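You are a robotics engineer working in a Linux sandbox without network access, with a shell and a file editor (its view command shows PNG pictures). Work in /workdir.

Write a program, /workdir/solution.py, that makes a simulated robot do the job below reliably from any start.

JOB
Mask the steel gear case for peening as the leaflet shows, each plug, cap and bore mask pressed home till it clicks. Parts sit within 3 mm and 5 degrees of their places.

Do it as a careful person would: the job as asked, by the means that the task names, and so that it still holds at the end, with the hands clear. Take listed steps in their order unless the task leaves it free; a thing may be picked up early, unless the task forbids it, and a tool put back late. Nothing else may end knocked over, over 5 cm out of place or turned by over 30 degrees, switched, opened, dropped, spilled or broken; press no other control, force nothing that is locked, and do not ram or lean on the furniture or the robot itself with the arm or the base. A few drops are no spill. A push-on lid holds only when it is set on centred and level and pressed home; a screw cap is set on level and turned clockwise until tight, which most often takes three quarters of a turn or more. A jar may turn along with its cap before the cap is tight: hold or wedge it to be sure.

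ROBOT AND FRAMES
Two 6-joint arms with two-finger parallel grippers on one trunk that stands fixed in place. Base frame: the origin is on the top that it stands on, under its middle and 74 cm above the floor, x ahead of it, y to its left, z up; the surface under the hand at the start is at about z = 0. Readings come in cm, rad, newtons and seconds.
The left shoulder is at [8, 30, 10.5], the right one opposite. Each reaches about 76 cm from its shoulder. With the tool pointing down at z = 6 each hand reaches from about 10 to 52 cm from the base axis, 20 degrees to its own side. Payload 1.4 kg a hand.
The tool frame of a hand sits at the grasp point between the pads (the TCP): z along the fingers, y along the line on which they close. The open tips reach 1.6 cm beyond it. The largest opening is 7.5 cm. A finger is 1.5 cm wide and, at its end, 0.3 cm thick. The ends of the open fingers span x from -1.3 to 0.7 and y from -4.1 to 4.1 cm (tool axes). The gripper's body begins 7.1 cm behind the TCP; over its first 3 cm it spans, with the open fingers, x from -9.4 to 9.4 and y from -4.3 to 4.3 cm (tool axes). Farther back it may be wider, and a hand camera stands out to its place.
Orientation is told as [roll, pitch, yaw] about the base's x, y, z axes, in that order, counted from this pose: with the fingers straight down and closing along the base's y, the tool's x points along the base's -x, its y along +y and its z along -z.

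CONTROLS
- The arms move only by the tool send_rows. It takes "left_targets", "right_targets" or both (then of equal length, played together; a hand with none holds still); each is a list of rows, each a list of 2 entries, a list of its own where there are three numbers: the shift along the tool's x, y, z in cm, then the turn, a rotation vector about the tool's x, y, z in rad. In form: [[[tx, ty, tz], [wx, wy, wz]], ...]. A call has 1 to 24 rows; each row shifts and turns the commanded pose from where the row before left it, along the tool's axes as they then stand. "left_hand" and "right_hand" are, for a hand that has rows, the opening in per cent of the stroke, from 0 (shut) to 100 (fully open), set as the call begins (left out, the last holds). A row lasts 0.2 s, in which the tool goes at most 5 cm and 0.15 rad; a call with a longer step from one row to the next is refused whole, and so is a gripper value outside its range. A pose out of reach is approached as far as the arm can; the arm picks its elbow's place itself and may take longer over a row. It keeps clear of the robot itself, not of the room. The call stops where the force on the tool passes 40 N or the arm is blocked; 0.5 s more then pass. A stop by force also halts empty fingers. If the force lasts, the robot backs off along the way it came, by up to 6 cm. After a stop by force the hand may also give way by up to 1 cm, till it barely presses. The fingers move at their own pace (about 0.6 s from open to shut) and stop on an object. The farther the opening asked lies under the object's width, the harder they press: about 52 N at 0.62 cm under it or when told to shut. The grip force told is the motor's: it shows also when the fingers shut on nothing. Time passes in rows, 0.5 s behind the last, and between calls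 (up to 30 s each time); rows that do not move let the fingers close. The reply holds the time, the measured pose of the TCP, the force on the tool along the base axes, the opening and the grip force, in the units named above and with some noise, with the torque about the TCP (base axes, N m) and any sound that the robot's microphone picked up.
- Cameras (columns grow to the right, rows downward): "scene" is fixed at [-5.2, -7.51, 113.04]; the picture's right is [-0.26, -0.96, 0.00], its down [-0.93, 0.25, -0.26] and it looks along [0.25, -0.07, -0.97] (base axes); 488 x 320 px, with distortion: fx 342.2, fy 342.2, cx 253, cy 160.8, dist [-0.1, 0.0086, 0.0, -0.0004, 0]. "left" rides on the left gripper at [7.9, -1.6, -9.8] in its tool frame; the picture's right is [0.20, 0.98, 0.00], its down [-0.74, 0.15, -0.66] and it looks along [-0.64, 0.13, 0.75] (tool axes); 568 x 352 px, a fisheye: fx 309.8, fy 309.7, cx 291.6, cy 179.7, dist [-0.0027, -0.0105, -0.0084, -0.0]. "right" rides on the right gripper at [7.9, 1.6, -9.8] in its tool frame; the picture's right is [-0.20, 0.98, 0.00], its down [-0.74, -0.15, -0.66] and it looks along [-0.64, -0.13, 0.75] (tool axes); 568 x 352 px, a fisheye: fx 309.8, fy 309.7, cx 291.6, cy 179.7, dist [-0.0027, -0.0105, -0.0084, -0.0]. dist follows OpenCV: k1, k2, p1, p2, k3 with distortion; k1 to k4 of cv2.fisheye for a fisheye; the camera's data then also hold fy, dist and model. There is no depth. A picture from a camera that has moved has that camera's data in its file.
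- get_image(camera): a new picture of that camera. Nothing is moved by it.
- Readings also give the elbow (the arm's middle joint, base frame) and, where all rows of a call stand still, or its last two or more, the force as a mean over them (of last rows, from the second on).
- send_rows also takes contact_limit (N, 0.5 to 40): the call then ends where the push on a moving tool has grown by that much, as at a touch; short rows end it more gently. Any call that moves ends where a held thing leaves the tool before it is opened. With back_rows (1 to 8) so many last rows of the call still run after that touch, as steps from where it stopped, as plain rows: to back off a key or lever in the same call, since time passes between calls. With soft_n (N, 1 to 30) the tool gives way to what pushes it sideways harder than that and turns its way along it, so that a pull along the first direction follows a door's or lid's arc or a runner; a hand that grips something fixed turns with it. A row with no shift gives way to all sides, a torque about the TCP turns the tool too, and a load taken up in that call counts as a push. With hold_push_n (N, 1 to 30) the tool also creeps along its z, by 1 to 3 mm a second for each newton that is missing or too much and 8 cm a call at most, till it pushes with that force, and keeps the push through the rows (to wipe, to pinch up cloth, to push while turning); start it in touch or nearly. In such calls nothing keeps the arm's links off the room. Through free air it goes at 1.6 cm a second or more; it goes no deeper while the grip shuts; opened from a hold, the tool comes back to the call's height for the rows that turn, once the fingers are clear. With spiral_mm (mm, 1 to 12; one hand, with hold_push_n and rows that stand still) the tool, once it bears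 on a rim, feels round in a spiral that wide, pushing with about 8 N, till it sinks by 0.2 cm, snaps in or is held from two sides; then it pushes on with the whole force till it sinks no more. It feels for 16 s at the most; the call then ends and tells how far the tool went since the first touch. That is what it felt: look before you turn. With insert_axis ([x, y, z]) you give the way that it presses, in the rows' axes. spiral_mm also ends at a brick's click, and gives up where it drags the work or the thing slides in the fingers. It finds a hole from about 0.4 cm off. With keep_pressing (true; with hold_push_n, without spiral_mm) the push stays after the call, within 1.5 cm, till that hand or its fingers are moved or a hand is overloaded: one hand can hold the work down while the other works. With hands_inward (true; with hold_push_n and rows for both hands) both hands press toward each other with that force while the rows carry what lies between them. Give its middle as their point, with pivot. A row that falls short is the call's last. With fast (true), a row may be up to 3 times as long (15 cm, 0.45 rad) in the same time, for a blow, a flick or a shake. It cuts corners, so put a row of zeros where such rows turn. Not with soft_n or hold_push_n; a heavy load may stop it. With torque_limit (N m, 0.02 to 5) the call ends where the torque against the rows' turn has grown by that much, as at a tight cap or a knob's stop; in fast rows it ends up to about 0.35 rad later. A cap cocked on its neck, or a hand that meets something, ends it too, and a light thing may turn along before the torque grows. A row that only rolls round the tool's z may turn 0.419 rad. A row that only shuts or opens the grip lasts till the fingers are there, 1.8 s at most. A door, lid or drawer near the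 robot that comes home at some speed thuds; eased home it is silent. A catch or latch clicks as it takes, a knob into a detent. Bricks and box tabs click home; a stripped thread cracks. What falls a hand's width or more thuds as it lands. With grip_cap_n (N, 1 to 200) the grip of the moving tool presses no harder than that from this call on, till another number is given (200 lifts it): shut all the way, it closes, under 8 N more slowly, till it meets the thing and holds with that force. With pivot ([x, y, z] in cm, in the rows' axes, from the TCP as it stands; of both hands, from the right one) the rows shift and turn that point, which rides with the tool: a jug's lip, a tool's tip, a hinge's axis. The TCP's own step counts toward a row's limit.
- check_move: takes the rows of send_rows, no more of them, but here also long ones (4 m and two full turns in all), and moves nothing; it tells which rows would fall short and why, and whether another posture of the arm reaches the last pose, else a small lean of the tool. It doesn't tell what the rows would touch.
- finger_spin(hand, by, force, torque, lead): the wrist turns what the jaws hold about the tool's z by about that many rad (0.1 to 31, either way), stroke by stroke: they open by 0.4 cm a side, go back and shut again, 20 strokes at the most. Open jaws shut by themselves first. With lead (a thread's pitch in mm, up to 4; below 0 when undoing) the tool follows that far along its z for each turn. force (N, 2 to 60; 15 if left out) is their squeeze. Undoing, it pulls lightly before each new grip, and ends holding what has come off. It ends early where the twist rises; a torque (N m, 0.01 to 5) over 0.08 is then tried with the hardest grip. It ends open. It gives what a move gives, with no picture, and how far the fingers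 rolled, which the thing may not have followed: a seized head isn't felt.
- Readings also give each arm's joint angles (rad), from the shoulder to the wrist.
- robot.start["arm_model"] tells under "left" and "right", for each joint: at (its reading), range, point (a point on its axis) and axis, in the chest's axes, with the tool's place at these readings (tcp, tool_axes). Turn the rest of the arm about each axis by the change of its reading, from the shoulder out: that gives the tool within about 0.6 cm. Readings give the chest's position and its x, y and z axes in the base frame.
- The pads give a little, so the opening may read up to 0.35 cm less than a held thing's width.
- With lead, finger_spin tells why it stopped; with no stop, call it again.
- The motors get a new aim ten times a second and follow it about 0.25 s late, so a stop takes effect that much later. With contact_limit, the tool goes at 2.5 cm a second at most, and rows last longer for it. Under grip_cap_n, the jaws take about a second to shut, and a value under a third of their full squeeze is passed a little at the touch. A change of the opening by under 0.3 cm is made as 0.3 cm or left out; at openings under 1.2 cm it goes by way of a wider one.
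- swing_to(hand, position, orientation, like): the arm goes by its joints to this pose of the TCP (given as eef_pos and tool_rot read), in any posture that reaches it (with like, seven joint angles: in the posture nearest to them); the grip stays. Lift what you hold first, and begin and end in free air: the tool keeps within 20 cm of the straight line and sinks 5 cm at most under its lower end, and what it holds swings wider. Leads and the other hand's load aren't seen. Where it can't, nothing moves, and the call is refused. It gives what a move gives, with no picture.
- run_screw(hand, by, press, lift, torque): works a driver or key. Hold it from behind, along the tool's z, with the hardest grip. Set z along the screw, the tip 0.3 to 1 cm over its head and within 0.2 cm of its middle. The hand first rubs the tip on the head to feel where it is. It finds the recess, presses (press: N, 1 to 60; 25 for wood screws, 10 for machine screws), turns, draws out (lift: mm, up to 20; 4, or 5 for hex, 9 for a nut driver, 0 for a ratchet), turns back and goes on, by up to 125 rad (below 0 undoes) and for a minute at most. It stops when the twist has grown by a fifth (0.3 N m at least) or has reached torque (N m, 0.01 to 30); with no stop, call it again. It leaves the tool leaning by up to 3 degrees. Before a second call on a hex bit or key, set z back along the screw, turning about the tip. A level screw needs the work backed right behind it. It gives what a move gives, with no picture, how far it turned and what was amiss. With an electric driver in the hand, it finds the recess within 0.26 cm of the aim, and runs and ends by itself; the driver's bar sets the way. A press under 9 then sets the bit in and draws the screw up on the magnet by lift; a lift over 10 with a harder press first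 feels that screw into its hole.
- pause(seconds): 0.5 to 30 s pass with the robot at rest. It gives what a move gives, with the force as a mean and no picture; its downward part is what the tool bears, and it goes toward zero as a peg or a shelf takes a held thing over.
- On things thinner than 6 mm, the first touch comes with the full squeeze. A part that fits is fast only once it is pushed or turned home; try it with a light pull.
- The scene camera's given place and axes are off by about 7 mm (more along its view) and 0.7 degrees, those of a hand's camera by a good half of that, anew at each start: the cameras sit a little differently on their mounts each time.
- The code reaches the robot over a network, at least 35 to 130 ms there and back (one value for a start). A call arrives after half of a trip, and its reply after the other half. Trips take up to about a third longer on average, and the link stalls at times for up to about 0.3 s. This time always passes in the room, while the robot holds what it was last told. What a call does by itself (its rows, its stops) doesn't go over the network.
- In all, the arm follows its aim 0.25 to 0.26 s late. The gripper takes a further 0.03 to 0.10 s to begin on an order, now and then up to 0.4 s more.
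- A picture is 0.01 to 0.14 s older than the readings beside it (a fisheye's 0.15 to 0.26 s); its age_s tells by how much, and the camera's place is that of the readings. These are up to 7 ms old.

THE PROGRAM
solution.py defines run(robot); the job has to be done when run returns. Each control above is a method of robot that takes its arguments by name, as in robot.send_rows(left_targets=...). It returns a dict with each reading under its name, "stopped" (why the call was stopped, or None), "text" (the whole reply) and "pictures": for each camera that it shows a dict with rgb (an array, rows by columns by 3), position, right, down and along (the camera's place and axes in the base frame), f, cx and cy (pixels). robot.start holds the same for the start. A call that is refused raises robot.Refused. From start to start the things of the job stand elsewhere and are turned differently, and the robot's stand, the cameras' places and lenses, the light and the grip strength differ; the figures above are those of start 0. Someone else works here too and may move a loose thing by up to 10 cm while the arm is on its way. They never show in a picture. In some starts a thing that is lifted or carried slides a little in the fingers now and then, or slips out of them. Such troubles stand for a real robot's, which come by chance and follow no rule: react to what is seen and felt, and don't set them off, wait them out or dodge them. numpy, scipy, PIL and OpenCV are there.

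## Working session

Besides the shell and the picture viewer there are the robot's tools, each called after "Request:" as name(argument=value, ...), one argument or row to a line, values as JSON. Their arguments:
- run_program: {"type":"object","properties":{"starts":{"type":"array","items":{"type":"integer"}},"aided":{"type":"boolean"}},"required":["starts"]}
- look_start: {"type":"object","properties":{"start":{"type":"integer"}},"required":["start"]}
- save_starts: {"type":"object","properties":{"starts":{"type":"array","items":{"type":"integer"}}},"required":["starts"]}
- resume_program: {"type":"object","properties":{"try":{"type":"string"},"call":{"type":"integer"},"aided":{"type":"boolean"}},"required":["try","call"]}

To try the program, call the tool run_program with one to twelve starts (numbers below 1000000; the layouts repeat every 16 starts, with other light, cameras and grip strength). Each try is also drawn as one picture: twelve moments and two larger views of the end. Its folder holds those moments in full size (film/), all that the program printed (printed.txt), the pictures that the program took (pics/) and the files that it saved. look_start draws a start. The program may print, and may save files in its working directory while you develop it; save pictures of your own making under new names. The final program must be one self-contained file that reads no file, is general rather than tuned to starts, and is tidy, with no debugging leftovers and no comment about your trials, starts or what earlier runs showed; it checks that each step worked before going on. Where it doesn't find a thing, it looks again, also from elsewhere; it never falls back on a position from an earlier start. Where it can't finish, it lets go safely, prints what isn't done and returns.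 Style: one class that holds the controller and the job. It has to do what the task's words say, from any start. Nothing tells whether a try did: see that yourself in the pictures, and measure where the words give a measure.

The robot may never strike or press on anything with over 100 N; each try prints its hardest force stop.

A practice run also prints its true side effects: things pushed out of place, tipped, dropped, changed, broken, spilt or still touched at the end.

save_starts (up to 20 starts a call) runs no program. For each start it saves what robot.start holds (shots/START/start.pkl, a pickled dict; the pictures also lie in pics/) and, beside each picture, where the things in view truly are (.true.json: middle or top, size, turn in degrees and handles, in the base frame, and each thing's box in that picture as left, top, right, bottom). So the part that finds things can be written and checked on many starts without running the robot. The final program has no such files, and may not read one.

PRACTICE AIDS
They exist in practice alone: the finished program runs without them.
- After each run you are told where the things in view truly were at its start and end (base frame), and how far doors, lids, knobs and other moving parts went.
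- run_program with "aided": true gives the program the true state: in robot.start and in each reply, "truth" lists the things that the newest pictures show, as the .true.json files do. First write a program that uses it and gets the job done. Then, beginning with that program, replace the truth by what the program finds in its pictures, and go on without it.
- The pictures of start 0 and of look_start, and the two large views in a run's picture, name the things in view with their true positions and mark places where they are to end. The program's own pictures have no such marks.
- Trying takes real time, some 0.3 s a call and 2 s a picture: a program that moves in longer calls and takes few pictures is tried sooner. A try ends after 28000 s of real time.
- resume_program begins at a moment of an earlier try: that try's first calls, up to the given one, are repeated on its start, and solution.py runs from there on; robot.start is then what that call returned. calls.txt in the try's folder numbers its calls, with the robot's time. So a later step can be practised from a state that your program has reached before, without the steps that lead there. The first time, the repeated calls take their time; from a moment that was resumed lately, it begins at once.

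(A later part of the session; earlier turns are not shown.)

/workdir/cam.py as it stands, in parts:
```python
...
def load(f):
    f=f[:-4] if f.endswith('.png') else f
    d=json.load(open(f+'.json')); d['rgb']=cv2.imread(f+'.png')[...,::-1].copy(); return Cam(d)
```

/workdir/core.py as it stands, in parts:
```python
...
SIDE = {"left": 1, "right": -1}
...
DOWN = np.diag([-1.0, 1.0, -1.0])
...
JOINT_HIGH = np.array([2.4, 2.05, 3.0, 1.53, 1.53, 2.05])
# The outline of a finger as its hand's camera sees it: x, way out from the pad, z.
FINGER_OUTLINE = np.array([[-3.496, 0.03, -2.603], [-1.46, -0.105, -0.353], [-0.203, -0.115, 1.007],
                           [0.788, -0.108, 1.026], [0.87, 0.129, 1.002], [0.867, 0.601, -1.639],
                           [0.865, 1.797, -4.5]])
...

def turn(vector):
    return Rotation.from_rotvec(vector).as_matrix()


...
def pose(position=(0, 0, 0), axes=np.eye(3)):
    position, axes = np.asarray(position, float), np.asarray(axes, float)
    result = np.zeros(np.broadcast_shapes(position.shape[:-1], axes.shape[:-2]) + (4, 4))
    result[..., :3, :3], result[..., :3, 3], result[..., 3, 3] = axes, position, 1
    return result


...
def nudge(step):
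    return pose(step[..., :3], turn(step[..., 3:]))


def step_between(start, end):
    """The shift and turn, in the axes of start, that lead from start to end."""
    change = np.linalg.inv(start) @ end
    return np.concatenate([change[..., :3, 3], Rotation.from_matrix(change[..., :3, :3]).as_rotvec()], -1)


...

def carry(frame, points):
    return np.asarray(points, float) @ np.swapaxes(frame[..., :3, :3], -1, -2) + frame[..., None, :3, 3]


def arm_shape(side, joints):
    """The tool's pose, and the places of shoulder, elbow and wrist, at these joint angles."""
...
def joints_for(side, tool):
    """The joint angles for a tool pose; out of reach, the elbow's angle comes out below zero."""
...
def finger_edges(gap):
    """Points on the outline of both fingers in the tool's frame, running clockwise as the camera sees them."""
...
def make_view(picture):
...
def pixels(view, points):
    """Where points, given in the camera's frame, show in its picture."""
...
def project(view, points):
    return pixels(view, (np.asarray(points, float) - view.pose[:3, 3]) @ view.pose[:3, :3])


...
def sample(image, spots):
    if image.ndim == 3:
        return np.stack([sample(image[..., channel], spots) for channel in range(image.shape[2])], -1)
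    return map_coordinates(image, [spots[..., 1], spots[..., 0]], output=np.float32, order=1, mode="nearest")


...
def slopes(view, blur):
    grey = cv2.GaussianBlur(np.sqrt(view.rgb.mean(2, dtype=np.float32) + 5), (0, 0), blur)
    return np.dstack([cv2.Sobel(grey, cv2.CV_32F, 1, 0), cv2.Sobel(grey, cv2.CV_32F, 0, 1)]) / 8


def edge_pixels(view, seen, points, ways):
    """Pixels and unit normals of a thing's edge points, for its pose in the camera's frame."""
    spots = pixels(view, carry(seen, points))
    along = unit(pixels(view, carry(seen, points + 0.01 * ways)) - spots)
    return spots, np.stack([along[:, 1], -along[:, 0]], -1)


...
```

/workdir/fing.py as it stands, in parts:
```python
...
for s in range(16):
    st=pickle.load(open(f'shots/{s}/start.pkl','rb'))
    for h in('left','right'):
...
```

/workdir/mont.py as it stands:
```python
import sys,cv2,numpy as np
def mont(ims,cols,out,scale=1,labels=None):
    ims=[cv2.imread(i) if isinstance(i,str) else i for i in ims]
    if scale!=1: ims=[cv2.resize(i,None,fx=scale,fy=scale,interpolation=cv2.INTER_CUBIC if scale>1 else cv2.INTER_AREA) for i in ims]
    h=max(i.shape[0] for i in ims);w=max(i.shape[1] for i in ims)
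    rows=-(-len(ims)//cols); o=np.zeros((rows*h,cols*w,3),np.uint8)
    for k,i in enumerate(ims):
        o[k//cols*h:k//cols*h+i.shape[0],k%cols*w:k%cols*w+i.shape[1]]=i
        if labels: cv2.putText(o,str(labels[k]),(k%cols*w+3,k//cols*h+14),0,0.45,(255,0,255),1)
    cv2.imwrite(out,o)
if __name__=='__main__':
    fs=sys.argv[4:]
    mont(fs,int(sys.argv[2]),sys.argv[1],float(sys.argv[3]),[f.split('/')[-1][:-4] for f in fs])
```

```bash
cd /workdir; grep -v -E '^(left|right|chest|clock)' runs/007_start0/printed.txt | head -50; ls runs/007_start0/pics/*.png; python3 mont.py tmp/a.png 3 0.8 $(ls runs/007_start0/pics/*.png | grep -v -E '000_|scene')
```

```text
swing right [-0.07  0.02  0.   -0.    0.01  0.  ]
swing left [-0.26 -0.1   0.06 -0.01 -0.01 -0.  ]
refused right it found no way there; nothing moved
every row is in reach
0 [28.11 20.64 -2.85 -0.77  0.68  2.28] [-0.26  0.01  0.1 ] None [3.5, 0.5, 2.7]
1 [27.85 21.23 -2.16 -0.77  0.68  2.28] [-0.26  0.01  0.1 ] None [2.6, 1.1, 1.0]
2 [27.53 21.83 -1.52 -0.77  0.68  2.28] [-0.26  0.01  0.1 ] None [1.3, -0.7, 1.4]
3 [27.12 22.49 -0.82 -0.77  0.67  2.28] [-0.26  0.01  0.1 ] None [-0.1, 1.8, 1.3]
4 [26.71 23.11 -0.28 -0.77  0.67  2.28] [-0.26  0.01  0.1 ] None [0.5, -0.6, 1.3]
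5 [26.55 23.66  0.51 -0.76  0.67  2.28] [-0.26  0.02  0.1 ] None [-1.0, 0.3, 0.2]
6 [26.15 24.3   1.2  -0.76  0.67  2.28] [-0.26  0.02  0.1 ] None [-0.3, 0.2, 1.8]
7 [25.89 24.92  1.95 -0.76  0.68  2.28] [-0.26  0.02  0.1 ] None [0.2, 1.0, 1.4]
8 [25.47 25.55  2.53 -0.76  0.67  2.28] [-0.26  0.02  0.1 ] None [0.4, 0.6, 1.4]
swing right [-0.08  0.07  0.2  -0.    0.    0.  ]
swing left [ 0.13  0.36  0.2  -0.01  0.01 -0.  ]
swing right [-0.42  0.18  0.02  0.   -0.01 -0.  ]
every row is in reach
0 [ 0.11 -0.56 -8.25  0.01  0.   -0.  ] [0.09 0.31 0.17] None [-2.3, -3.2, -0.9]
1 [ 0.1  -0.53 -7.31  0.01  0.01 -0.  ] [0.08 0.28 0.17] None [-3.4, -3.6, 0.3]
2 [ 0.2  -0.43 -6.31  0.01  0.01 -0.  ] [0.08 0.28 0.16] None [-1.4, -2.1, 1.7]
3 [ 0.16 -0.51 -5.38  0.01  0.01 -0.  ] [0.08 0.28 0.16] None [-1.3, -2.4, -0.1]
4 [-0.03 -0.32 -4.31  0.01  0.01 -0.  ] [0.08 0.27 0.16] None [-1.9, -2.4, 0.8]
5 [ 0.08 -0.28 -3.26  0.01  0.01 -0.  ] [0.08 0.27 0.16] None [-2.4, -3.2, 1.3]
6 [ 0.17 -0.24 -2.34  0.01  0.01 -0.  ] [0.07 0.26 0.15] None [-1.2, -2.5, 1.8]
7 [ 0.09 -0.37 -1.34  0.01  0.01 -0.  ] [0.08 0.26 0.15] None [-1.7, -2.4, 0.6]
8 [ 0.18 -0.32 -0.46  0.01  0.01 -0.  ] [0.05 0.26 0.15] None [-3.3, -3.4, 0.4]
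swing right [ 0.13  0.13  0.32  0.    0.01 -0.  ]
swing left [-0.07  0.17 -0.06 -0.   -0.01 -0.01]
swing right [ 0.04 -0.01  0.03  0.    0.01 -0.01]
every row is in reach
0 [-0.05 -0.06 -8.14  0.   -0.   -0.  ] [-0.03  0.16 -0.04] None [-1.7, 2.1, 2.7]
1 [-0.24 -0.17 -7.34  0.   -0.01  0.01] [-0.03  0.15 -0.03] None [-1.5, -0.1, 1.0]
2 [-0.15 -0.07 -6.34  0.   -0.01  0.  ] [-0.04  0.15 -0.04] None [-0.7, 0.5, 2.4]
3 [-0.14 -0.17 -5.33  0.   -0.01  0.  ] [-0.04  0.15 -0.04] None [-2.1, 0.3, 2.7]
4 [-0.09 -0.24 -4.34  0.   -0.01  0.  ] [-0.03  0.14 -0.04] None [-1.6, -0.8, 1.1]
5 [-0.16 -0.18 -3.35  0.   -0.01  0.  ] [-0.03  0.14 -0.04] None [-1.3, -0.2, 1.0]
6 [-0.19 -0.14 -2.21  0.   -0.01  0.  ] [-0.03  0.14 -0.04] None [-0.8, -0.6, 1.0]
7 [-0.07 -0.22 -1.24  0.   -0.01  0.  ] [-0.03  0.13 -0.04] None [-0.5, 0.8, 1.6]
8 [-0.02 -0.23 -0.27 -0.   -0.01  0.  ] [-0.03  0.13 -0.04] None [-1.0, -0.7, 0.7]
runs/007_start0/pics/000_left.png
runs/007_start0/pics/000_right.png
runs/007_start0/pics/000_scene.png
runs/007_start0/pics/013_right.png
runs/007_start0/pics/019_right.png
runs/007_start0/pics/020_left.png
runs/007_start0/pics/021_scene.png
runs/007_start0/pics/035_right.png
runs/007_start0/pics/041_right.png
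runs/007_start0/pics/042_left.png
runs/007_start0/pics/043_scene.png
runs/007_start0/pics/058_right.png
runs/007_start0/pics/063_right.png
runs/007_start0/pics/064_left.png
runs/007_start0/pics/065_scene.png
```

View /workdir/tmp/a.png

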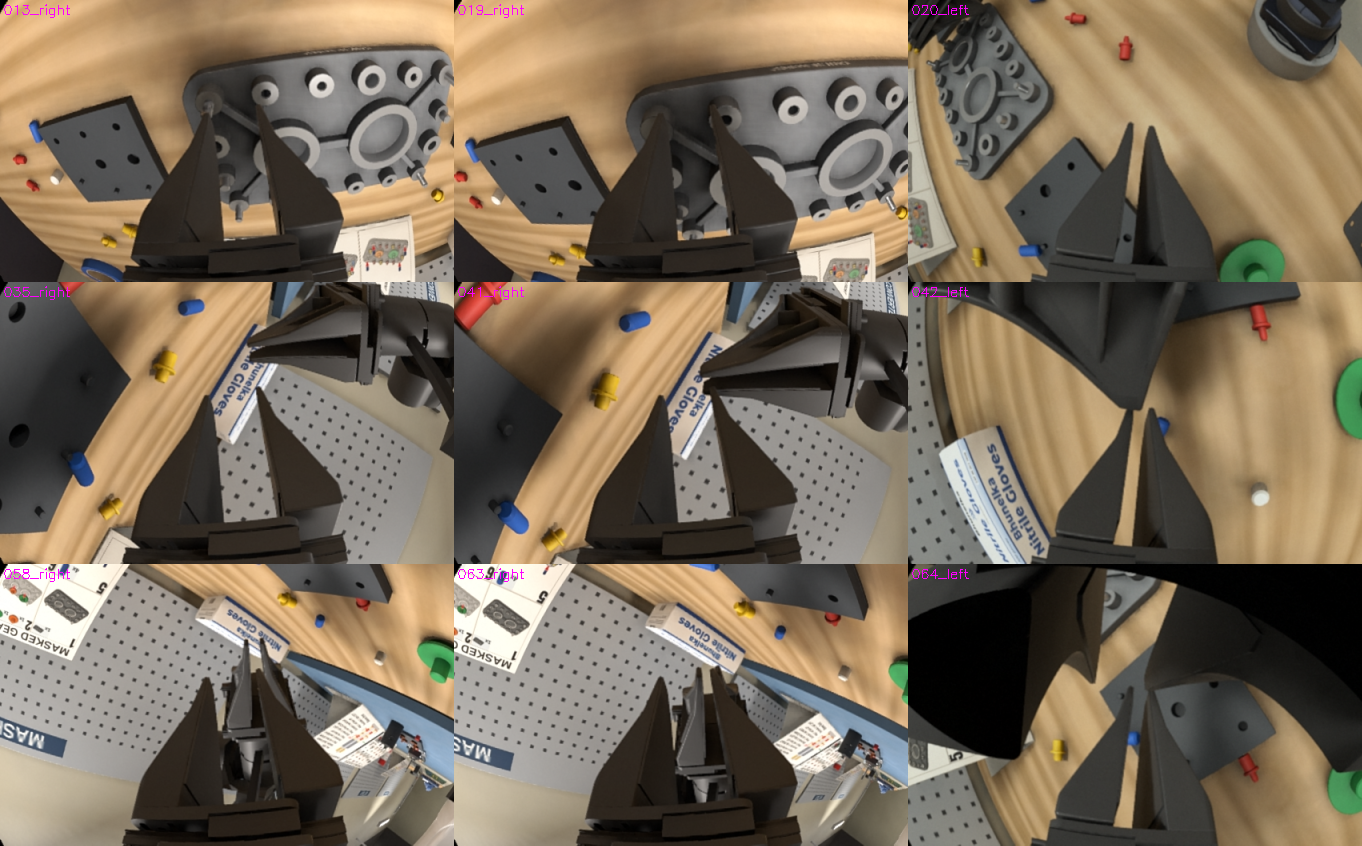

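```bash
cd /workdir; ls -l --time-style=full-iso runs/007_start0/pics/000_left.png solution.py runs/007_start0/film.png | cut -c30-; cat > t2.py <<'E'
import json,glob,numpy as np
np.set_printoptions(precision=1,suppress=True,linewidth=170)
for s in range(16):
    T={}
    for f in glob.glob(f'shots/{s}/pics/*.true.json'):
        d=json.load(open(f));d=d['things'] if isinstance(d,dict) else d
        for t in d: T[(t['name'],tuple(t.get('centre',t.get('top'))))]=t
    if s==0: print({t['name']:t['size'] for t in T.values()}); print(list(T.values())[0])
    parts=[t for t in T.values() if 'mask' in t['name'] and 'holder' not in t['name']]
    obs=[t for t in T.values() if t not in parts]
    out=[]
    for p in parts:
        c=np.array(p['centre'])
        for o in obs:
            a=np.radians(o.get('yaw_deg',o.get('turn',0)));d=c[:2]-o['centre'][:2];l=np.array([d[0]*np.cos(a)+d[1]*np.sin(a),-d[0]*np.sin(a)+d[1]*np.cos(a)])
            e=np.abs(l)-np.array(o['size'][:2])/2;dist=np.linalg.norm(np.maximum(e,0))+min(e.max(),0)
            if dist<3: out.append(f"{p['name'][:3]}-{o['name'][:6]}:{dist:.1f}/z{c[2]}")
        for q in parts:
            if id(q)<id(p) and np.linalg.norm(c-q['centre'])<4.5: out.append(f"{p['name'][:3]}-{q['name'][:3]}:{np.linalg.norm(c-q['centre']):.1f}")
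    print(s,len(parts),[o['name'][:4] for o in obs],out)
E
python3 t2.py
```

```text
738 1970-01-01 00:00:00.000000000 +0000 runs/007_start0/film.png
173 1970-01-01 00:00:00.000000000 +0000 runs/007_start0/pics/000_left.png
305 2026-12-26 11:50:37.222949225 +0000 solution.py
{'large bore mask': [7.0, 7.0, 3.4], 'small bore mask': [5.4, 5.4, 3.4], 'red masking plug': [1.6, 1.6, 2.8], 'yellow masking plug': [2.2, 2.2, 2.8], 'blue masking cap': [1.4, 1.4, 2.6]}
{'name': 'large bore mask', 'centre': [20.2, 15.2, 1.7], 'size': [7.0, 7.0, 3.4], 'yaw': 52.0, 'tilt': 0, 'foot_top_z': [0.0, 3.4]}
0 16 [] []
1 16 [] ['blu-blu:4.2']
2 16 [] []
3 16 [] []
4 16 [] []
5 16 [] []
6 14 ['leaf', 'stee'] ['red-leafle:-0.7/z0.7', 'whi-steel :-1.5/z0.9']
7 16 [] []
8 16 [] []
9 16 [] []
10 16 [] ['blu-blu:4.4']
11 16 [] ['blu-blu:4.1']
12 15 ['stee'] ['sma-steel :1.9/z1.7', 'yel-steel :-0.7/z1.0', 'yel-steel :-1.1/z1.0']
13 16 [] []
14 16 [] []
15 16 [] []
```

```bash
cd /workdir; cat > exp_tail.py <<'E'

import pickle
np.set_printoptions(precision=2,suppress=True,linewidth=170)
Z=[[0,0,0],[0,0,0]]
def run(robot):
    last=[robot.start];cmd={};LOG=[];PIC=[];rng=np.random.default_rng(int(abs(robot.start['left_eef_pos'][0])*100))
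    def rd(h): r=last[0];return pose(r[h+'_eef_pos'],Rotation.from_euler('xyz',r[h+'_tool_rot']).as_matrix()@DOWN)
    def note(h,tag): LOG.append(dict(h=h,tag=tag,cmd=cmd[h].copy(),rd=rd(h),t=last[0]['clock'],f=last[0][h+'_ft_force'],gap=last[0][h+'_finger_gap'],stop=last[0]['stopped']))
    def sw(h,T):
        last[0]=robot.swing_to(hand=h,position=T[:3,3].tolist(),orientation=Rotation.from_matrix(T[:3,:3]@DOWN).as_euler('xyz').tolist());cmd[h]=T;note(h,'swing')
    def rows(h,rr,tag='',**k):
        last[0]=r=robot.send_rows(**{h+'_targets':rr},**k)
        for a,b in rr: cmd[h]=cmd[h]@nudge(np.r_[a,b].astype(float))
        note(h,tag);return r
    def pic(h,tag): PIC.append(dict(h=h,tag=tag,pic=robot.get_image(camera=h)['pictures'][h],rd=rd(h),gap=last[0][h+'_finger_gap']))
    for h in SIDE:
        for k,(x,y,a) in enumerate([(30,30,0),(38,5,-0.6)]):
            T=pose([x,y*SIDE[h],9],turn([0,0,a*SIDE[h]])@DOWN);sw(h,T);q0=joints_for(SIDE[h],T)
            for i in range(22):
                q=q0+rng.normal(0,0.012,6);s=step_between(cmd[h],arm_shape(SIDE[h],q)[0])
                rows(h,[[s[:3].tolist(),s[3:].tolist()]],'step')
                if i%7==0: rows(h,[Z],'still')
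        sw(h,pose([22,48*SIDE[h]*(1 if h=='left' else 0.9),14],turn([0,0,0.6*SIDE[h]])@DOWN))
        for g in(100,60,30,15,0):
            rows(h,[Z]*3,'gap',**{h+'_hand':g});pic(h,'gap')
    pickle.dump((LOG,PIC),open('log.pkl','wb'))
E
cat core.py exp_tail.py > solution.py
```

```text
(no output)
```

Request:
run_program(
  starts=[0,4],
)

```text
start 0: the program ran to its end; ended at 106 s after 130 calls; force stops 0; side effects: none; picture: runs/008_start0/film.png
truly, at the start (base frame, cm): large bore mask middle [20.2, 15.2, 1.7], turned 52.0 degrees; small bore mask middle [19.4, -69.8, 1.7], turned 122.0 degrees; red masking plug middle [29.0, 7.9, 0.7], turned -28.0 degrees; red masking plug middle [16.4, -19.9, 0.7], turned -170.0 degrees; red masking plug middle [14.8, -11.4, 0.7], turned 108.0 degrees; red masking plug middle [34.7, -70.1, 0.7], turned -59.0 degrees; red masking plug middle [29.1, -68.5, 0.7], turned 136.0 degrees; red masking plug middle [6.7, -47.2, 0.7], turned -110.0 degrees; yellow masking plug middle [42.0, 9.7, 1.0], turned 150.0 degrees; yellow masking plug middle [48.5, -5.5, 1.0], turned -69.0 degrees; yellow masking plug middle [49.6, -62.6, 1.0], turned 26.0 degrees; yellow masking plug middle [46.0, -55.3, 1.0], turned -66.0 degrees; blue masking cap middle [37.5, -1.1, 2.3], turned 14.0 degrees; blue masking cap middle [39.4, 15.1, 0.7], turned 53.0 degrees; blue masking cap middle [25.7, -60.0, 0.7], turned -14.0 degrees; blue masking cap middle [17.9, -29.1, 0.7], turned 133.0 degrees
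truly, at the end (base frame, cm): large bore mask middle [20.2, 15.2, 1.7], turned 52.0 degrees; small bore mask middle [19.4, -69.8, 1.7], turned 122.0 degrees; red masking plug middle [29.0, 7.9, 0.7], turned -28.0 degrees; red masking plug middle [16.4, -19.9, 0.7], turned -170.0 degrees; red masking plug middle [14.8, -11.4, 0.7], turned 108.0 degrees; red masking plug middle [34.7, -70.1, 0.7], turned -59.0 degrees; red masking plug middle [29.1, -68.5, 0.7], turned 136.0 degrees; red masking plug middle [6.7, -47.2, 0.7], turned -110.0 degrees; yellow masking plug middle [42.0, 9.7, 1.0], turned 150.0 degrees; yellow masking plug middle [48.5, -5.5, 1.0], turned -69.0 degrees; yellow masking plug middle [46.0, -55.3, 1.0], turned -66.0 degrees; blue masking cap middle [37.5, -1.1, 2.3], turned 14.0 degrees; blue masking cap middle [39.4, 15.1, 0.7], turned 53.0 degrees; blue masking cap middle [25.7, -60.0, 0.7], turned -14.0 degrees; blue masking cap middle [17.9, -29.1, 0.7], turned 133.0 degrees; white masking cap middle [31.2, 22.2, 0.9], turned 157.0 degrees

start 4: the program ran to its end; ended at 102 s after 130 calls; force stops 0; side effects: none; picture: runs/008_start4/film.png
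truly, at the start (base frame, cm): large bore mask middle [46.0, 20.8, 1.7], turned -26.0 degrees; small bore mask middle [20.0, -62.5, 1.7], turned 13.0 degrees; red masking plug middle [18.0, -18.6, 0.7], turned 140.0 degrees; red masking plug middle [45.7, -3.3, 0.7], turned 38.0 degrees; red masking plug middle [31.1, 24.8, 0.7], turned 162.0 degrees; red masking plug middle [45.1, -49.0, 0.7], turned -134.0 degrees; red masking plug middle [46.4, -27.6, 0.7], turned -16.0 degrees; red masking plug middle [25.2, -33.6, 0.7], turned -121.0 degrees; yellow masking plug middle [17.7, 10.2, 1.0], turned 32.0 degrees; yellow masking plug middle [16.6, 28.2, 1.0], turned 62.0 degrees; yellow masking plug middle [46.4, -15.5, 1.0], turned 52.0 degrees; yellow masking plug middle [17.0, -55.1, 1.0], turned -76.0 degrees; blue masking cap middle [42.9, 9.9, 0.7], turned -8.0 degrees; blue masking cap middle [37.7, 14.8, 2.3], turned 142.0 degrees; blue masking cap middle [21.8, -29.1, 0.7], turned -162.0 degrees; blue masking cap middle [19.6, -25.1, 0.7], turned 19.0 degrees
truly, at the end (base frame, cm): large bore mask middle [46.0, 20.8, 1.7], turned -26.0 degrees; small bore mask middle [20.0, -62.5, 1.7], turned 13.0 degrees; red masking plug middle [18.0, -18.6, 0.7], turned 140.0 degrees; red masking plug middle [45.7, -3.3, 0.7], turned 38.0 degrees; red masking plug middle [31.1, 24.8, 0.7], turned 162.0 degrees; red masking plug middle [45.1, -49.0, 0.7], turned -134.0 degrees; red masking plug middle [46.4, -27.6, 0.7], turned -16.0 degrees; red masking plug middle [25.2, -33.6, 0.7], turned -121.0 degrees; yellow masking plug middle [17.7, 10.2, 1.0], turned 32.0 degrees; yellow masking plug middle [16.6, 28.2, 1.0], turned 62.0 degrees; yellow masking plug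 middle [46.4, -15.5, 1.0], turned 52.0 degrees; yellow masking plug middle [17.0, -55.1, 1.0], turned -76.0 degrees; blue masking cap middle [42.9, 9.9, 0.7], turned -8.0 degrees; blue masking cap middle [37.7, 14.8, 2.3], turned 142.0 degrees; blue masking cap middle [21.8, -29.1, 0.7], turned -162.0 degrees; blue masking cap middle [19.6, -25.1, 0.7], turned 19.0 degrees
```

```bash
cd /workdir; cat > t3.py <<'E'
from core import *
import pickle,glob
np.set_printoptions(precision=2,suppress=True,linewidth=190)
for d in sorted(glob.glob('runs/008*')):
    L,P=pickle.load(open(d+'/log.pkl','rb'))
    for h in SIDE:
        E=[e for e in L if e['h']==h and e['tag']!='gap']
        qc=np.array([joints_for(SIDE[h],e['cmd']) for e in E])*1000;qm=np.array([joints_for(SIDE[h],e['rd']) for e in E])*1000
        print(d,h)
        for a,b in[(0,27),(27,54)]:
            e=(qc-qm)[a+1:b];dq=np.diff(qm[a:b],axis=0)
            print(' up  ',np.array([np.median(e[dq[:,j]>3,j]) for j in range(6)]),np.array([np.std(e[dq[:,j]>3,j]) for j in range(6)]),' swing',(qc-qm)[a])
            print(' down',np.array([np.median(e[dq[:,j]<-3,j]) for j in range(6)]),np.array([np.std(e[dq[:,j]<-3,j]) for j in range(6)]))
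        if h=='right' and d[-1]=='0':
            for i in range(27): print(E[i]['tag'][:5],'%.1f'%E[i]['t'],(qc-qm)[i].round(0),(qm[i]-qm[i-1]).round(0),E[i]['f'])
E
python3 t3.py
```

```text
runs/008_start0 left
 up   [5.85 4.54 4.4  5.1  3.7  7.49] [2.   4.   5.84 3.7  1.92 3.55]  swing [  1.32 -11.06  10.47  -4.37   6.03   6.32]
 down [ 0.81 -9.53 -7.19 -4.04 -2.35 -2.52] [3.16 5.08 5.39 4.18 2.9  3.92]
 up   [ 4.24  5.55 -0.33  2.75  3.49  3.98] [ 3.14 12.13  9.32  6.64  1.86  2.33]  swing [ 2.1  11.37 -5.16  2.94  2.5  -1.9 ]
 down [ -3.25 -11.54  -8.96  -3.12  -3.5   -2.8 ] [ 1.91  6.45 15.3   7.31  2.69  1.58]
runs/008_start0 right
 up   [3.52 5.6  4.24 4.93 4.45 6.2 ] [3.05 2.51 3.6  3.75 1.3  4.96]  swing [ -1.28 -12.37   7.78  -7.41  -2.02  -1.28]
 down [-6.84 -7.86 -7.57 -5.57 -3.81 -4.77] [4.85 5.68 3.09 3.77 2.34 3.89]
 up   [ 4.31  1.8   5.89 -2.43  2.11  4.83] [1.83 3.47 8.73 5.11 2.48 1.49]  swing [-1.77 10.94 -7.19 15.23  1.    4.24]
 down [ -3.42 -12.81   3.46  -6.63  -4.39  -3.83] [2.68 1.   7.78 6.99 1.78 2.1 ]
swing 53.9 [ -1. -12.   8.  -7.  -2.  -1.] [ 672.  131.   69. -202.    6.   77.] [3.8, 0.3, 1.4]
step 54.6 [ 2.  6.  4. -7. -1. -1.] [  5.   4.  14. -18.  -4.   5.] [-1.0, -0.6, 0.1]
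still 55.4 [ 2.  6.  4. -7. -1. -1.] [0. 0. 0. 0. 0. 0.] [-0.5, -0.4, -0.5]
step 56.2 [ 7. -9.  3. -7. -1.  6.] [ 2. -2.  0. -1.  3.  2.] [0.6, 0.0, -0.1]
step 57.1 [ -4. -11.  -8.   3.  -1.  -5.] [ -0.  -7. -25.   7.  -3.  -3.] [2.8, 0.0, 0.0]
step 57.9 [ -4. -12.  10.   5.   5.  -2.] [ -0. -11.   8.   1.   6.  -1.] [5.3, -0.1, 2.4]
step 58.7 [ 3. -5. 12. -7. -6. -9.] [  9.  -0.   5.  -2. -16. -13.] [-0.1, 0.5, -0.4]
step 59.5 [-10.  -8.   2.  -3.   2.  -5.] [-15.  -1.  -1.   2.  -1.  -3.] [0.6, -0.1, -0.6]
step 60.3 [-7. 10.  5.  4.  5.  3.] [-13.   5.  13.   1.  25.   6.] [0.9, 0.6, 1.0]
step 61.1 [ 0.  5.  6.  2. -3. -4.] [ 41.   7.   6.  -2. -28.   3.] [2.2, -1.0, 1.9]
still 61.9 [-1.  5.  6.  0. -3. -4.] [1. 0. 0. 1. 0. 1.] [0.1, -0.3, 0.2]
step 62.7 [-8. -9. -7. -9.  5. -4.] [-17.  -1. -10. -15.  21.  -0.] [1.3, 1.5, -0.7]
step 63.5 [ -5.  -0. -13.   5.  -2.   1.] [-21. -20. -20.   4.  -1.   9.] [1.1, 1.2, -1.5]
step 64.3 [ 6.  7.  3. 11. -3.  6.] [ 8.  8. 12. 32. -4.  3.] [-1.1, -1.6, 0.6]
step 65.1 [ -7. -10.   1.   1.  -4.  -2.] [-11.  -1.   3.  -5.  -7. -12.] [1.1, 1.1, 0.3]
step 66.0 [ 7. -2. -6.  0.  4.  4.] [ -0.   0.   0. -14.  14.   1.] [2.9, -0.6, 0.8]
step 66.8 [ 4. -5.  1. 12.  4. -4.] [ 8. -0. 20.  8.  5.  3.] [2.4, 0.1, 1.8]
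step 67.5 [ 5.  2. -9.  6. -5. -2.] [ -1.  14. -11.   2. -21.  -3.] [-4.8, 0.6, -1.4]
still 68.3 [ 3.  1. -7.  6. -5. -4.] [ 2.  0. -1.  0.  0.  2.] [-2.8, -1.1, -1.1]
step 69.1 [  8.  -5. -10.   0.  -9.   2.] [  2. -13.  -1. -14.  -5.  -4.] [1.1, -0.9, 0.0]
step 69.9 [ 4. -2.  2.  5.  3. -6.] [  1. -12.   4.   4.  14.  -9.] [0.0, 0.1, -0.7]
step 70.7 [ 1. -5. -4.  2.  2.  4.] [-19.   2.  -5.   8.   4. -10.] [-3.3, 1.5, -3.0]
step 71.5 [ 3.  7.  1. -7.  6.  9.] [  2.   8.   1. -19.  10.  14.] [-1.2, -0.2, 0.4]
step 72.2 [ 9.  2. -5.  1. -6. 13.] [ 17.   9.  -8.  20. -10.  14.] [-2.4, -0.2, -0.8]
step 73.1 [  8. -16.   3.  -6.  -4.  -5.] [  2. -10.  -1.  -8. -16. -21.] [1.8, -0.2, 1.3]
step 73.9 [ 5.  8.  4.  3.  2. 10.] [-3.  1.  2.  2.  5. 25.] [-1.2, -0.3, 1.3]
still 74.7 [4. 7. 5. 3. 4. 9.] [ 1.  0. -0.  0. -2.  1.] [-0.6, -0.9, 0.7]
runs/008_start4 left
 up   [3.25 7.5  8.36 0.63 4.48 3.72] [2.65 3.74 2.09 2.45 2.42 3.15]  swing [ 4.67 -8.11  6.66 -0.53  4.01  4.67]
 down [ -1.74 -12.19  -7.21  -4.06  -3.21  -5.6 ] [4.24 1.58 1.73 2.78 2.47 4.5 ]
 up   [ 4.1   7.61 -2.44 -0.48  4.08  1.7 ] [1.83 4.87 4.54 4.95 1.75 1.39]  swing [  0.1   14.98 -10.44   7.8    6.38  -5.9 ]
 down [-3.6   0.42 -3.67  1.44 -5.46 -4.36] [1.57 0.   8.78 2.62 2.34 2.54]
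runs/008_start4 right
 up   [3.88 4.81 6.22 3.41 3.96 1.77] [3.87 0.52 2.2  4.12 2.43 3.8 ]  swing [ -0.9  -11.1    9.85  -0.73  -4.01  -4.9 ]
 down [-4.65 -9.22 -5.37 -3.9  -4.6  -2.6 ] [1.44 2.67 1.71 2.31 1.94 2.94]
 up   [ 4.57 12.5  -6.76  2.09  1.99  3.24] [2.11 5.85 8.1  3.96 2.6  2.51]  swing [  0.07  15.55 -11.8    8.39  -2.36   4.08]
 down [-3.67 -4.31 -9.79  2.39 -4.19 -2.78] [1.92 8.54 7.17 5.68 1.02 2.32]
```

```bash
cd /workdir; cat > fing2.py <<'E'
import core
from core import *
import pickle,glob
from mont import mont
from scipy.optimize import least_squares
np.set_printoptions(precision=3,suppress=True,linewidth=190)
V=[]
for s in range(16):
    st=pickle.load(open(f'shots/{s}/start.pkl','rb'))
    for k,h in enumerate(SIDE):
        v=make_view(st['pictures'][h]);T=pose(st[h+'_eef_pos'],Rotation.from_euler('xyz',st[h+'_tool_rot']).as_matrix()@DOWN)
        V.append((v,np.linalg.inv(v.told)@T,st[h+'_finger_gap'],2*s+k))
for d in sorted(glob.glob('runs/008*')):
    L,P=pickle.load(open(d+'/log.pkl','rb'));s=int(d.split('start')[1])
    for p in P:
        v=make_view(p['pic']);print(p['gap'],end=' ')
        if p['gap']>0.5: V.append((v,V[2*s+(p['h']=='right')][1],p['gap'],2*s+(p['h']=='right')))
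x0=FINGER_OUTLINE.ravel().copy();x=x0.copy();D=np.zeros((32,6))
def edges(x,g): core.FINGER_OUTLINE=x.reshape(7,3);return finger_edges(g)
pri=np.r_[[1/.5]*3,[1/.007]*3]*0.5
def seen(i,D): return nudge(D[V[i][3]])@V[i][1]
for w,sg in[(22,2),(14,2),(8,1.5),(5,1),(3,.8),(2,.8),(2,.8)]:
    S=[]
    for i,(v,_,g,k) in enumerate(V):
        sp,n=edge_pixels(v,seen(i,D),*edges(x,g));o=np.arange(-w,w+.01,.1);q=sp[:,None]+n[:,None]*o[:,None]
        gr=(sample(slopes(v,sg),q)*n[:,None]).sum(-1)
        if i==0: SG=1 if n[3,0]*(292-sp[3,0])>0 else -1
        gr*=SG;b=gr.argmax(1);S.append(((gr.max(1)>.4)&(b>0)&(b<len(o)-1),q[np.arange(len(b)),b],n))
    def res(z):
        DD=z[21:].reshape(32,6);out=[(z[:21]-x0)*np.array([1,1,9,1,1,9,1,1,1,1,1,1,1,1,1,1,1,1,1,1,9]),(DD*pri).ravel()]
        for i,(v,_,g,k) in enumerate(V):
            ok,q,n=S[i];out.append(((pixels(v,carry(seen(i,DD),edges(z[:21],g)[0][ok]))-q[ok])*n[ok]).sum(1))
        return np.concatenate(out)
    sp=[np.eye(213)]
    for i in range(len(V)):
        r=np.zeros(213);r[:21]=1;r[21+6*V[i][3]:][:6]=1;sp.append(r[None].repeat(S[i][0].sum(),0))
    r=least_squares(res,np.r_[x,D.ravel()],loss='soft_l1',f_scale=w/8,jac_sparsity=np.vstack(sp),max_nfev=40,x_scale=np.r_[np.ones(21),np.tile([1,1,1,.03,.03,.03],32)])
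    x=r.x[:21];D=r.x[21:].reshape(32,6);print(w,SG,np.median(np.abs(r.fun)),np.mean([s[0].sum() for s in S]))
print(x.reshape(7,3).tolist().__repr__());print(x.reshape(7,3));print(D.mean(0),D.std(0));print(D[[0,1,8,9]])
ims=[]
for i in(33,35,37,39,43,47):
    v=V[i][0];im=cv2.resize((((v.rgb[...,::-1]/255.)**0.6)*255).astype(np.uint8),None,fx=2,fy=2,interpolation=cv2.INTER_CUBIC)
    for u in (pixels(v,carry(seen(i,D),edges(x,V[i][2])[0]))+0.5)*2-0.5: cv2.circle(im,tuple(np.round(u*8).astype(int)),8,(0,0,255),-1,cv2.LINE_AA,3)
    ims.append(im[220:560,360:820])
mont(ims,3,'tmp/a.png')
E
python3 fing2.py
```

```text
7.5 4.51 2.31 1.1 0.0 7.5 4.51 2.31 1.1 0.0 7.51 4.49 2.29 1.1 0.0 7.51 4.49 2.29 1.1 0.0 22 1 0.3496288045790954 86.25
14 1 0.2551889410165472 89.16666666666667
8 1 0.1967241820368431 91.97916666666667
5 1 0.1859247058625375 94.85416666666667
3 1 0.1760581335702193 94.58333333333333
2 1 0.17212386088450587 93.39583333333333
2 1 0.17115615431957898 93.3125
[[-3.839926558733847, 0.1725378319669113, -2.6014903455519516], [-1.706926339150442, 0.018822850480500104, -0.2905091269569603], [-0.31613606321626586, 0.003263431817657456, 1.2104066579705948], [0.7222521434487309, 0.006669129721795985, 1.202302658688549], [0.7728224954782605, 0.2675748466719102, 1.2280074395143572], [0.7677401637415148, 0.755022064702489, -1.5067688520516498], [0.7704883265892172, 2.003113370018757, -4.499044134897229]]
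[[-3.84   0.173 -2.601]
 [-1.707  0.019 -0.291]
 [-0.316  0.003  1.21 ]
 [ 0.722  0.007  1.202]
 [ 0.773  0.268  1.228]
 [ 0.768  0.755 -1.507]
 [ 0.77   2.003 -4.499]]
[-0.066 -0.081  0.281  0.    -0.001  0.   ] [0.252 0.276 0.639 0.005 0.004 0.004]
[[-0.283  0.534  0.462 -0.     0.002  0.001]
 [ 0.175 -0.357  0.707 -0.006 -0.004  0.011]
 [-0.12  -0.179  0.03   0.002  0.001 -0.004]
 [ 0.218 -0.056  0.721  0.012 -0.007  0.005]]
```

View /workdir/tmp/a.png

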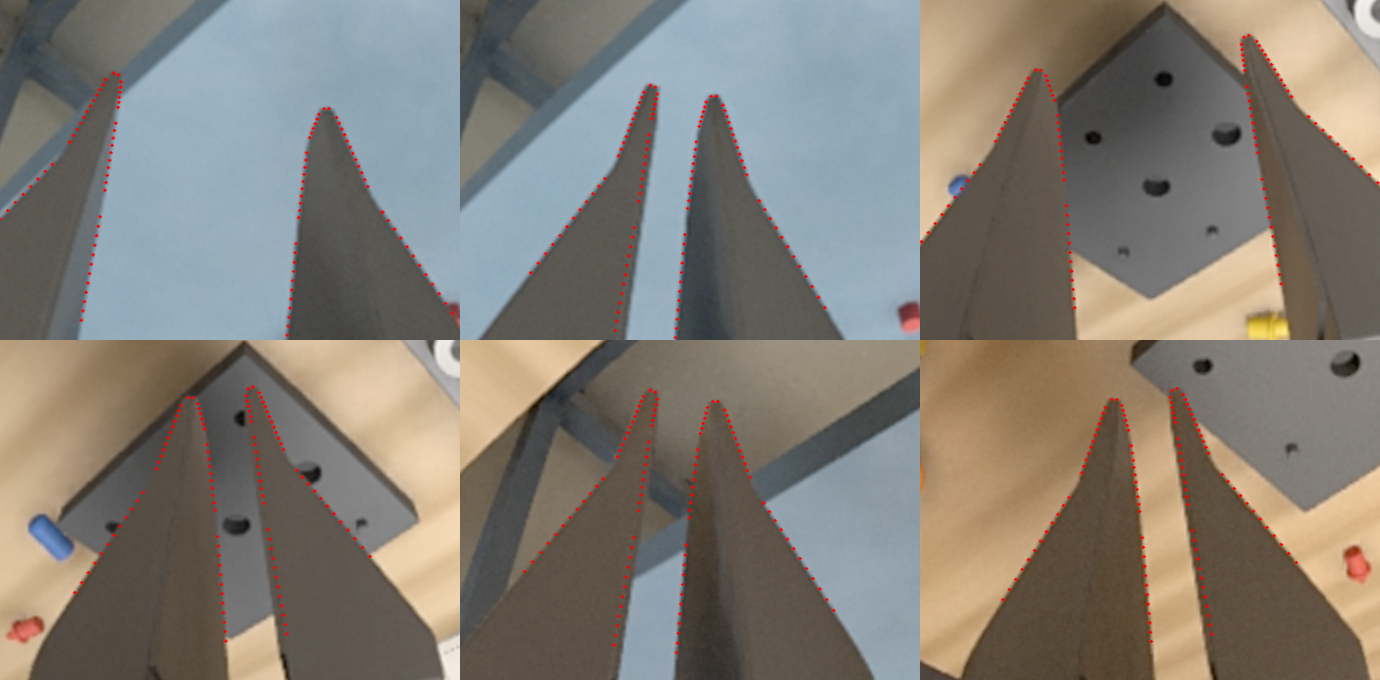

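```bash
cd /workdir; cat > t4.py <<'E'
from core import *
import pickle,glob
from scipy.optimize import least_squares
np.set_printoptions(precision=2,suppress=True,linewidth=190)
for d in sorted(glob.glob('runs/008*')):
    L,P=pickle.load(open(d+'/log.pkl','rb'))
    for h in SIDE:
        E=[e for e in L if e['h']==h and e['tag']!='gap']
        for a,b in[(0,27),(27,54)]:
            qc=np.array([joints_for(SIDE[h],e['cmd']) for e in E[a:b]]);M=np.array([e['rd'] for e in E[a:b]])
            def res(x,w=0.1):
                q=joints_for(SIDE[h],M[0]);Q=[]
                for c in qc: q=np.clip(q,c+x[6:]/1000-x[:6]/1000,c+x[6:]/1000+x[:6]/1000);Q.append(q)
                T=arm_shape(SIDE[h],np.array(Q))[0]
                return np.c_[(T[:,:3,3]-M[:,:3,3])*10,step_between(M,T)[:,3:]*1000*w][1:]
            r=least_squares(lambda x:np.r_[res(x).ravel(),x[6:]*.2],np.r_[4,8,6,4,4,4,np.zeros(6)],diff_step=None,x_scale=1)
            print(d[-2:],h,'none',res(np.zeros(12),1).std(0),'model',res(r.x,1).std(0),r.x.round(1))
E
python3 t4.py
```

```text
t0 left none [ 2.73  1.18  2.02  4.29 11.9   4.9 ] model [1.11 0.62 0.8  2.09 3.84 1.44] [ 3.9  6.3  7.5  4.6  5.5  4.9 -2.4  1.5  1.  -0.3 -0.3 -1.9]
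t0 left none [ 1.52  2.01  3.48  5.06 10.72  4.83] model [0.98 1.26 2.08 3.46 5.83 2.53] [ 3.8  8.8  3.3  3.5  3.3  3.6 -0.6 -1.7  6.7 -2.7 -0.4 -0. ]
t0 right none [ 2.06  1.39  2.2   4.12 11.82  5.96] model [0.75 0.76 0.84 2.21 2.98 2.01] [ 5.2  7.2  6.7  5.5  5.5  4.7 -0.2  1.5  1.2 -0.5 -0.3 -0.6]
t0 right none [ 1.17  1.51  4.09  4.21 10.84  6.17] model [0.84 0.93 1.61 1.94 4.34 1.88] [ 4.1 11.   4.3  1.7  4.3  4.7  0.1  3.6 -3.2 -0.   0.  -0.4]
t4 left none [ 1.78  1.2   2.41  4.3  10.6   5.9 ] model [0.57 0.86 0.51 2.18 2.8  3.46] [ 2.6  9.   6.8  2.5  5.9  5.3  0.2  0.9  1.  -0.1 -0.5  0.8]
t4 left none [1.43 1.43 2.7  4.75 7.95 5.18] model [0.67 0.9  1.22 2.46 4.46 2.3 ] [ 3.9  9.7  2.   1.   3.8  2.7  0.6 -1.4  1.6  0.3  0.1  0.8]
t4 right none [1.95 1.06 2.15 4.2  9.38 5.54] model [0.78 0.66 0.5  2.21 3.66 3.33] [ 3.6  7.3  6.   5.   4.1  3.7 -0.8  2.8 -0.8 -0.1  0.8 -1. ]
t4 right none [ 1.21  1.58  3.98  3.4  10.61  5.86] model [0.84 1.06 1.38 1.85 4.74 3.  ] [ 4.8 14.2  6.1  1.2  4.6  4.   0.1  1.7  3.8 -0.4  0.1 -0.7]
```

```bash
cd /workdir; cat > t5.py <<'E'
from core import *
import pickle,glob
from mont import mont
ims=[]
for d in sorted(glob.glob('runs/00[56]_*')):
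    L=pickle.load(open(d+'/log.pkl','rb'))
    e=[e for e in L if e['cam']=='scene'][0];v=make_view(e['pic']);v.pose=v.told
    g=np.stack(np.meshgrid(np.arange(70,-95,-0.36),np.arange(85,-8,-0.36))[::-1]+(np.zeros((259,459)),),-1)
    sp=project(v,g).astype(np.float32);im=cv2.remap(v.rgb[...,::-1].copy(),sp[...,0],sp[...,1],cv2.INTER_CUBIC)
    for x in range(0,90,20): cv2.putText(im,str(x),(0,int((85-x)/.36)),0,.35,(255,0,255))
    for y in range(-80,70,20): cv2.putText(im,str(y),(int((70-y)/.36),255),0,.35,(255,0,255))
    ims.append(im)
    print(d,[(t['name'],t['centre'],t['size'],t['yaw']) for e in L for t in e['truth'] if 'mask' not in t['name'] or 'holder' in t['name']][:0],{t['name']:(t.get('centre'),t.get('size'),t.get('yaw')) for e in L for t in e['truth'] if 'mask' not in t['name'] or 'holder' in t['name']})
mont(ims,3,'tmp/a.png')
E
python3 t5.py; grep -E 'swing' runs/006_start4/calls.txt | head -5 | cut -c1-200; head -12 runs/006_start4/calls.txt | cut -c1-100
```

```text
runs/005_start12 [] {'mask holder': ([31.5, 4.5, 1.2], [13.6, 12.8, 2.3], -90.0), 'steel gear case': ([32.5, -21.0, 2.5], [27.2, 16.8, 5.0], -90.0)}
runs/005_start3 [] {'mask holder': ([24.5, -51.9, 1.2], [13.6, 12.8, 2.3], -97.0), 'steel gear case': ([32.5, -26.0, 2.5], [27.2, 16.8, 5.0], -90.0), 'leaflet': ([62.3, -24.8, 13.3], [42.0, 19.3, 26.5], -79.0)}
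runs/005_start4 [] {}
runs/005_start5 [] {}
runs/006_start13 [] {}
runs/006_start4 [] {}
1 1.3 s swing_to
2 2.5 s swing_to
4 4.4 s swing_to
7 6.4 s swing_to
12 9.3 s swing_to
1 1.3 s swing_to
2 2.5 s swing_to
3 2.6 s get_image
4 4.4 s swing_to
5 5.2 s send_rows
6 5.2 s get_image
7 6.4 s swing_to
8 7.2 s send_rows
9 7.2 s get_image
10 8.2 s send_rows
11 8.3 s get_image
12 9.3 s swing_to
```

View /workdir/tmp/a.png

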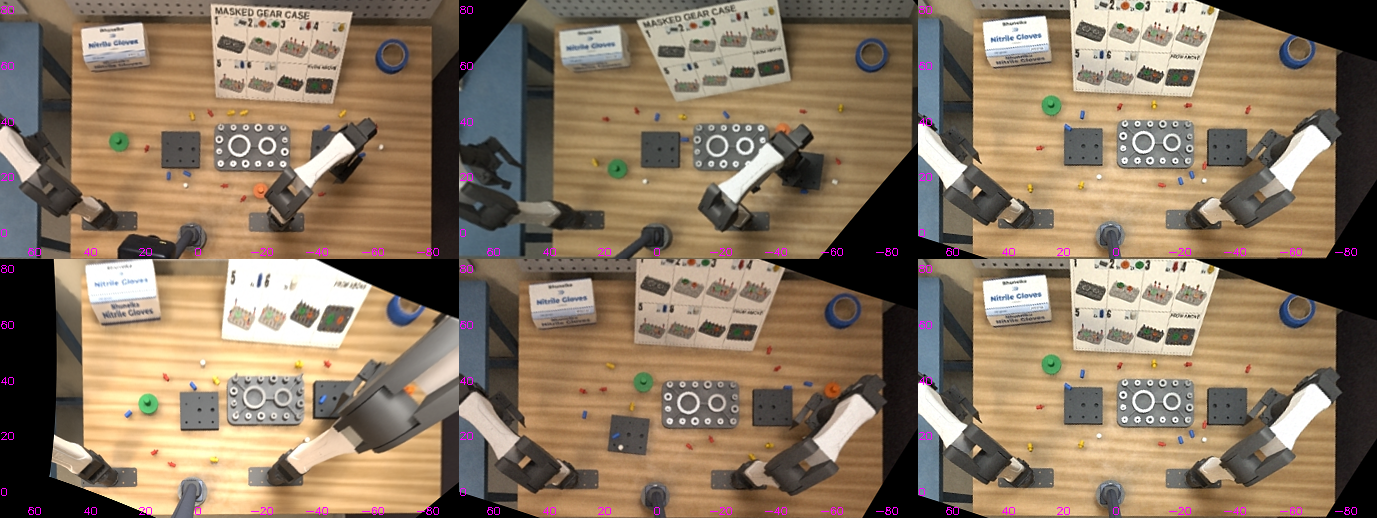

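```bash
cd /workdir
python3 - <<'E'
import re
s=open('src/a_geom.py').read()
a=s.index('# The outline of a finger');b=s.index('def turn')
s=s[:a]+'''JOINT_FRICTION = np.array([4.0, 9.0, 6.0, 3.5, 4.5, 4.0]) / 1000
# The fingers in the tool's frame: z of the tips, x of the straight edge and of the middle of the tips.
TIP, EDGE, MIDDLE = 1.5, 0.68, 0.12
# Along a finger: z, the x of its slanting edge, its thickness.
FINGER = np.array([[-7.1, -9.4, 2.0], [-5.2, -9.4, 2.0], [-4.3, -7.1, 2.0], [-3.0, -5.0, 1.5],
                   [-1.2, -2.9, 0.76], [0.0, -1.8, 0.55], [TIP, -0.42, 0.27]])
# The outline of a finger as its hand's camera sees it: x, way out from the pad, z.
FINGER_OUTLINE = np.array([[-3.93, 0.173, -2.311], [-1.797, 0.019, 0.0], [-0.406, 0.003, 1.5], [0.632, 0.007, 1.492],
                           [0.683, 0.268, 1.518], [0.678, 0.755, -1.217], [0.68, 2.003, -4.209]])


'''+s[b:]
s=s.replace('''def carry(frame, points):''','''def adjoint(frame):
    """Takes a small shift and turn from the axes of this frame to those that it is given in."""
    axes = frame[:3, :3]
    return np.block([[axes, np.cross(frame[:3, 3], axes.T).T], [np.zeros((3, 3)), axes]])


def carry(frame, points):''')
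s=s.rstrip()+'''


def finger_points(gap):
    """Points over the two fingers in the tool's frame, one array for each finger."""
    points = []
    for z in (TIP, 0.8, 0.0, -1.2, -2.2, -3.2, -4.3, -5.2):
        back, thickness = (np.interp(z, FINGER[:, 0], FINGER[:, k]) for k in (1, 2))
        for x in np.linspace(back, EDGE, 3 + int((EDGE - back) / 2.5)):
            points += [[x, gap / 2, z], [x, gap / 2 + np.interp(x, [back, EDGE], [min(thickness, 0.9), thickness]), z]]
    return np.array(points), np.array(points) * [1, -1, 1]


def hand_points(gap):
    """Points over the fingers, and with some margin round the gripper's body, camera and wrist."""
    body = list(product((-10, -6, -2, 2, 6, 10.3), (-4.9, 0, 4.9), (-6.6, -11)))
    wrist = list(product((-9, 0), (-4.5, 4.5), (-15, -20))) + list(product((10.5,), (-4, 4), (-14,)))
    return np.vstack(finger_points(gap) + (body, wrist))


def in_fingers(points, gap, margin):
    """Whether points, given in the tool's frame, lie in a finger or within the margin of one."""
    x, out, z = points[..., 0], np.abs(points[..., 1]) - gap / 2, points[..., 2]
    return ((z < TIP + margin) & (x < EDGE + margin) & (x > np.interp(z, FINGER[:, 0], FINGER[:, 1]) - margin)
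            & (out > -margin) & (out < np.interp(z, FINGER[:, 0], FINGER[:, 2]) + margin))


'''
open('src/a_geom.py','w').write(s)
E
cat src/a_geom.py src/b_things.py src/c_vision.py > core.py
cat > t6.py <<'E'
from core import *
import pickle,glob
from mont import mont
L=[e for d in sorted(glob.glob('runs/005_*')) for e in pickle.load(open(d+'/log.pkl','rb'))]
print({e['tag'] for e in L})
ims=[]
for tag in('white','blue','large','small'):
  n=0
  for e in L:
    if e['tag']!=tag or n>=(14 if tag in('white','blue') else 7): continue
    v=make_view(e['pic']);v.pose=v.told
    T=[t for t in e['truth'] if t['name'].startswith(tag)]
    c=np.array([292,105])
    if T:
        c=min([project(v,np.array(t['centre'])) for t in T],key=lambda p:np.linalg.norm(p-[292,105]))
    R=85 if tag in('large','small') else 50;k=190/(2*R);M=np.array([[k,0,-k*(c[0]-R)],[0,k,-k*(c[1]-R)]])
    ims.append(cv2.warpAffine(v.rgb[...,::-1],M,(190,190),flags=cv2.INTER_CUBIC));n+=1
mont(ims,7,'tmp/a.png')
E
python3 t6.py
```

```text
{'small', 'yellow', 'red', 'scene', 'large', 'blue', 'white', 'home', 'case'}
```

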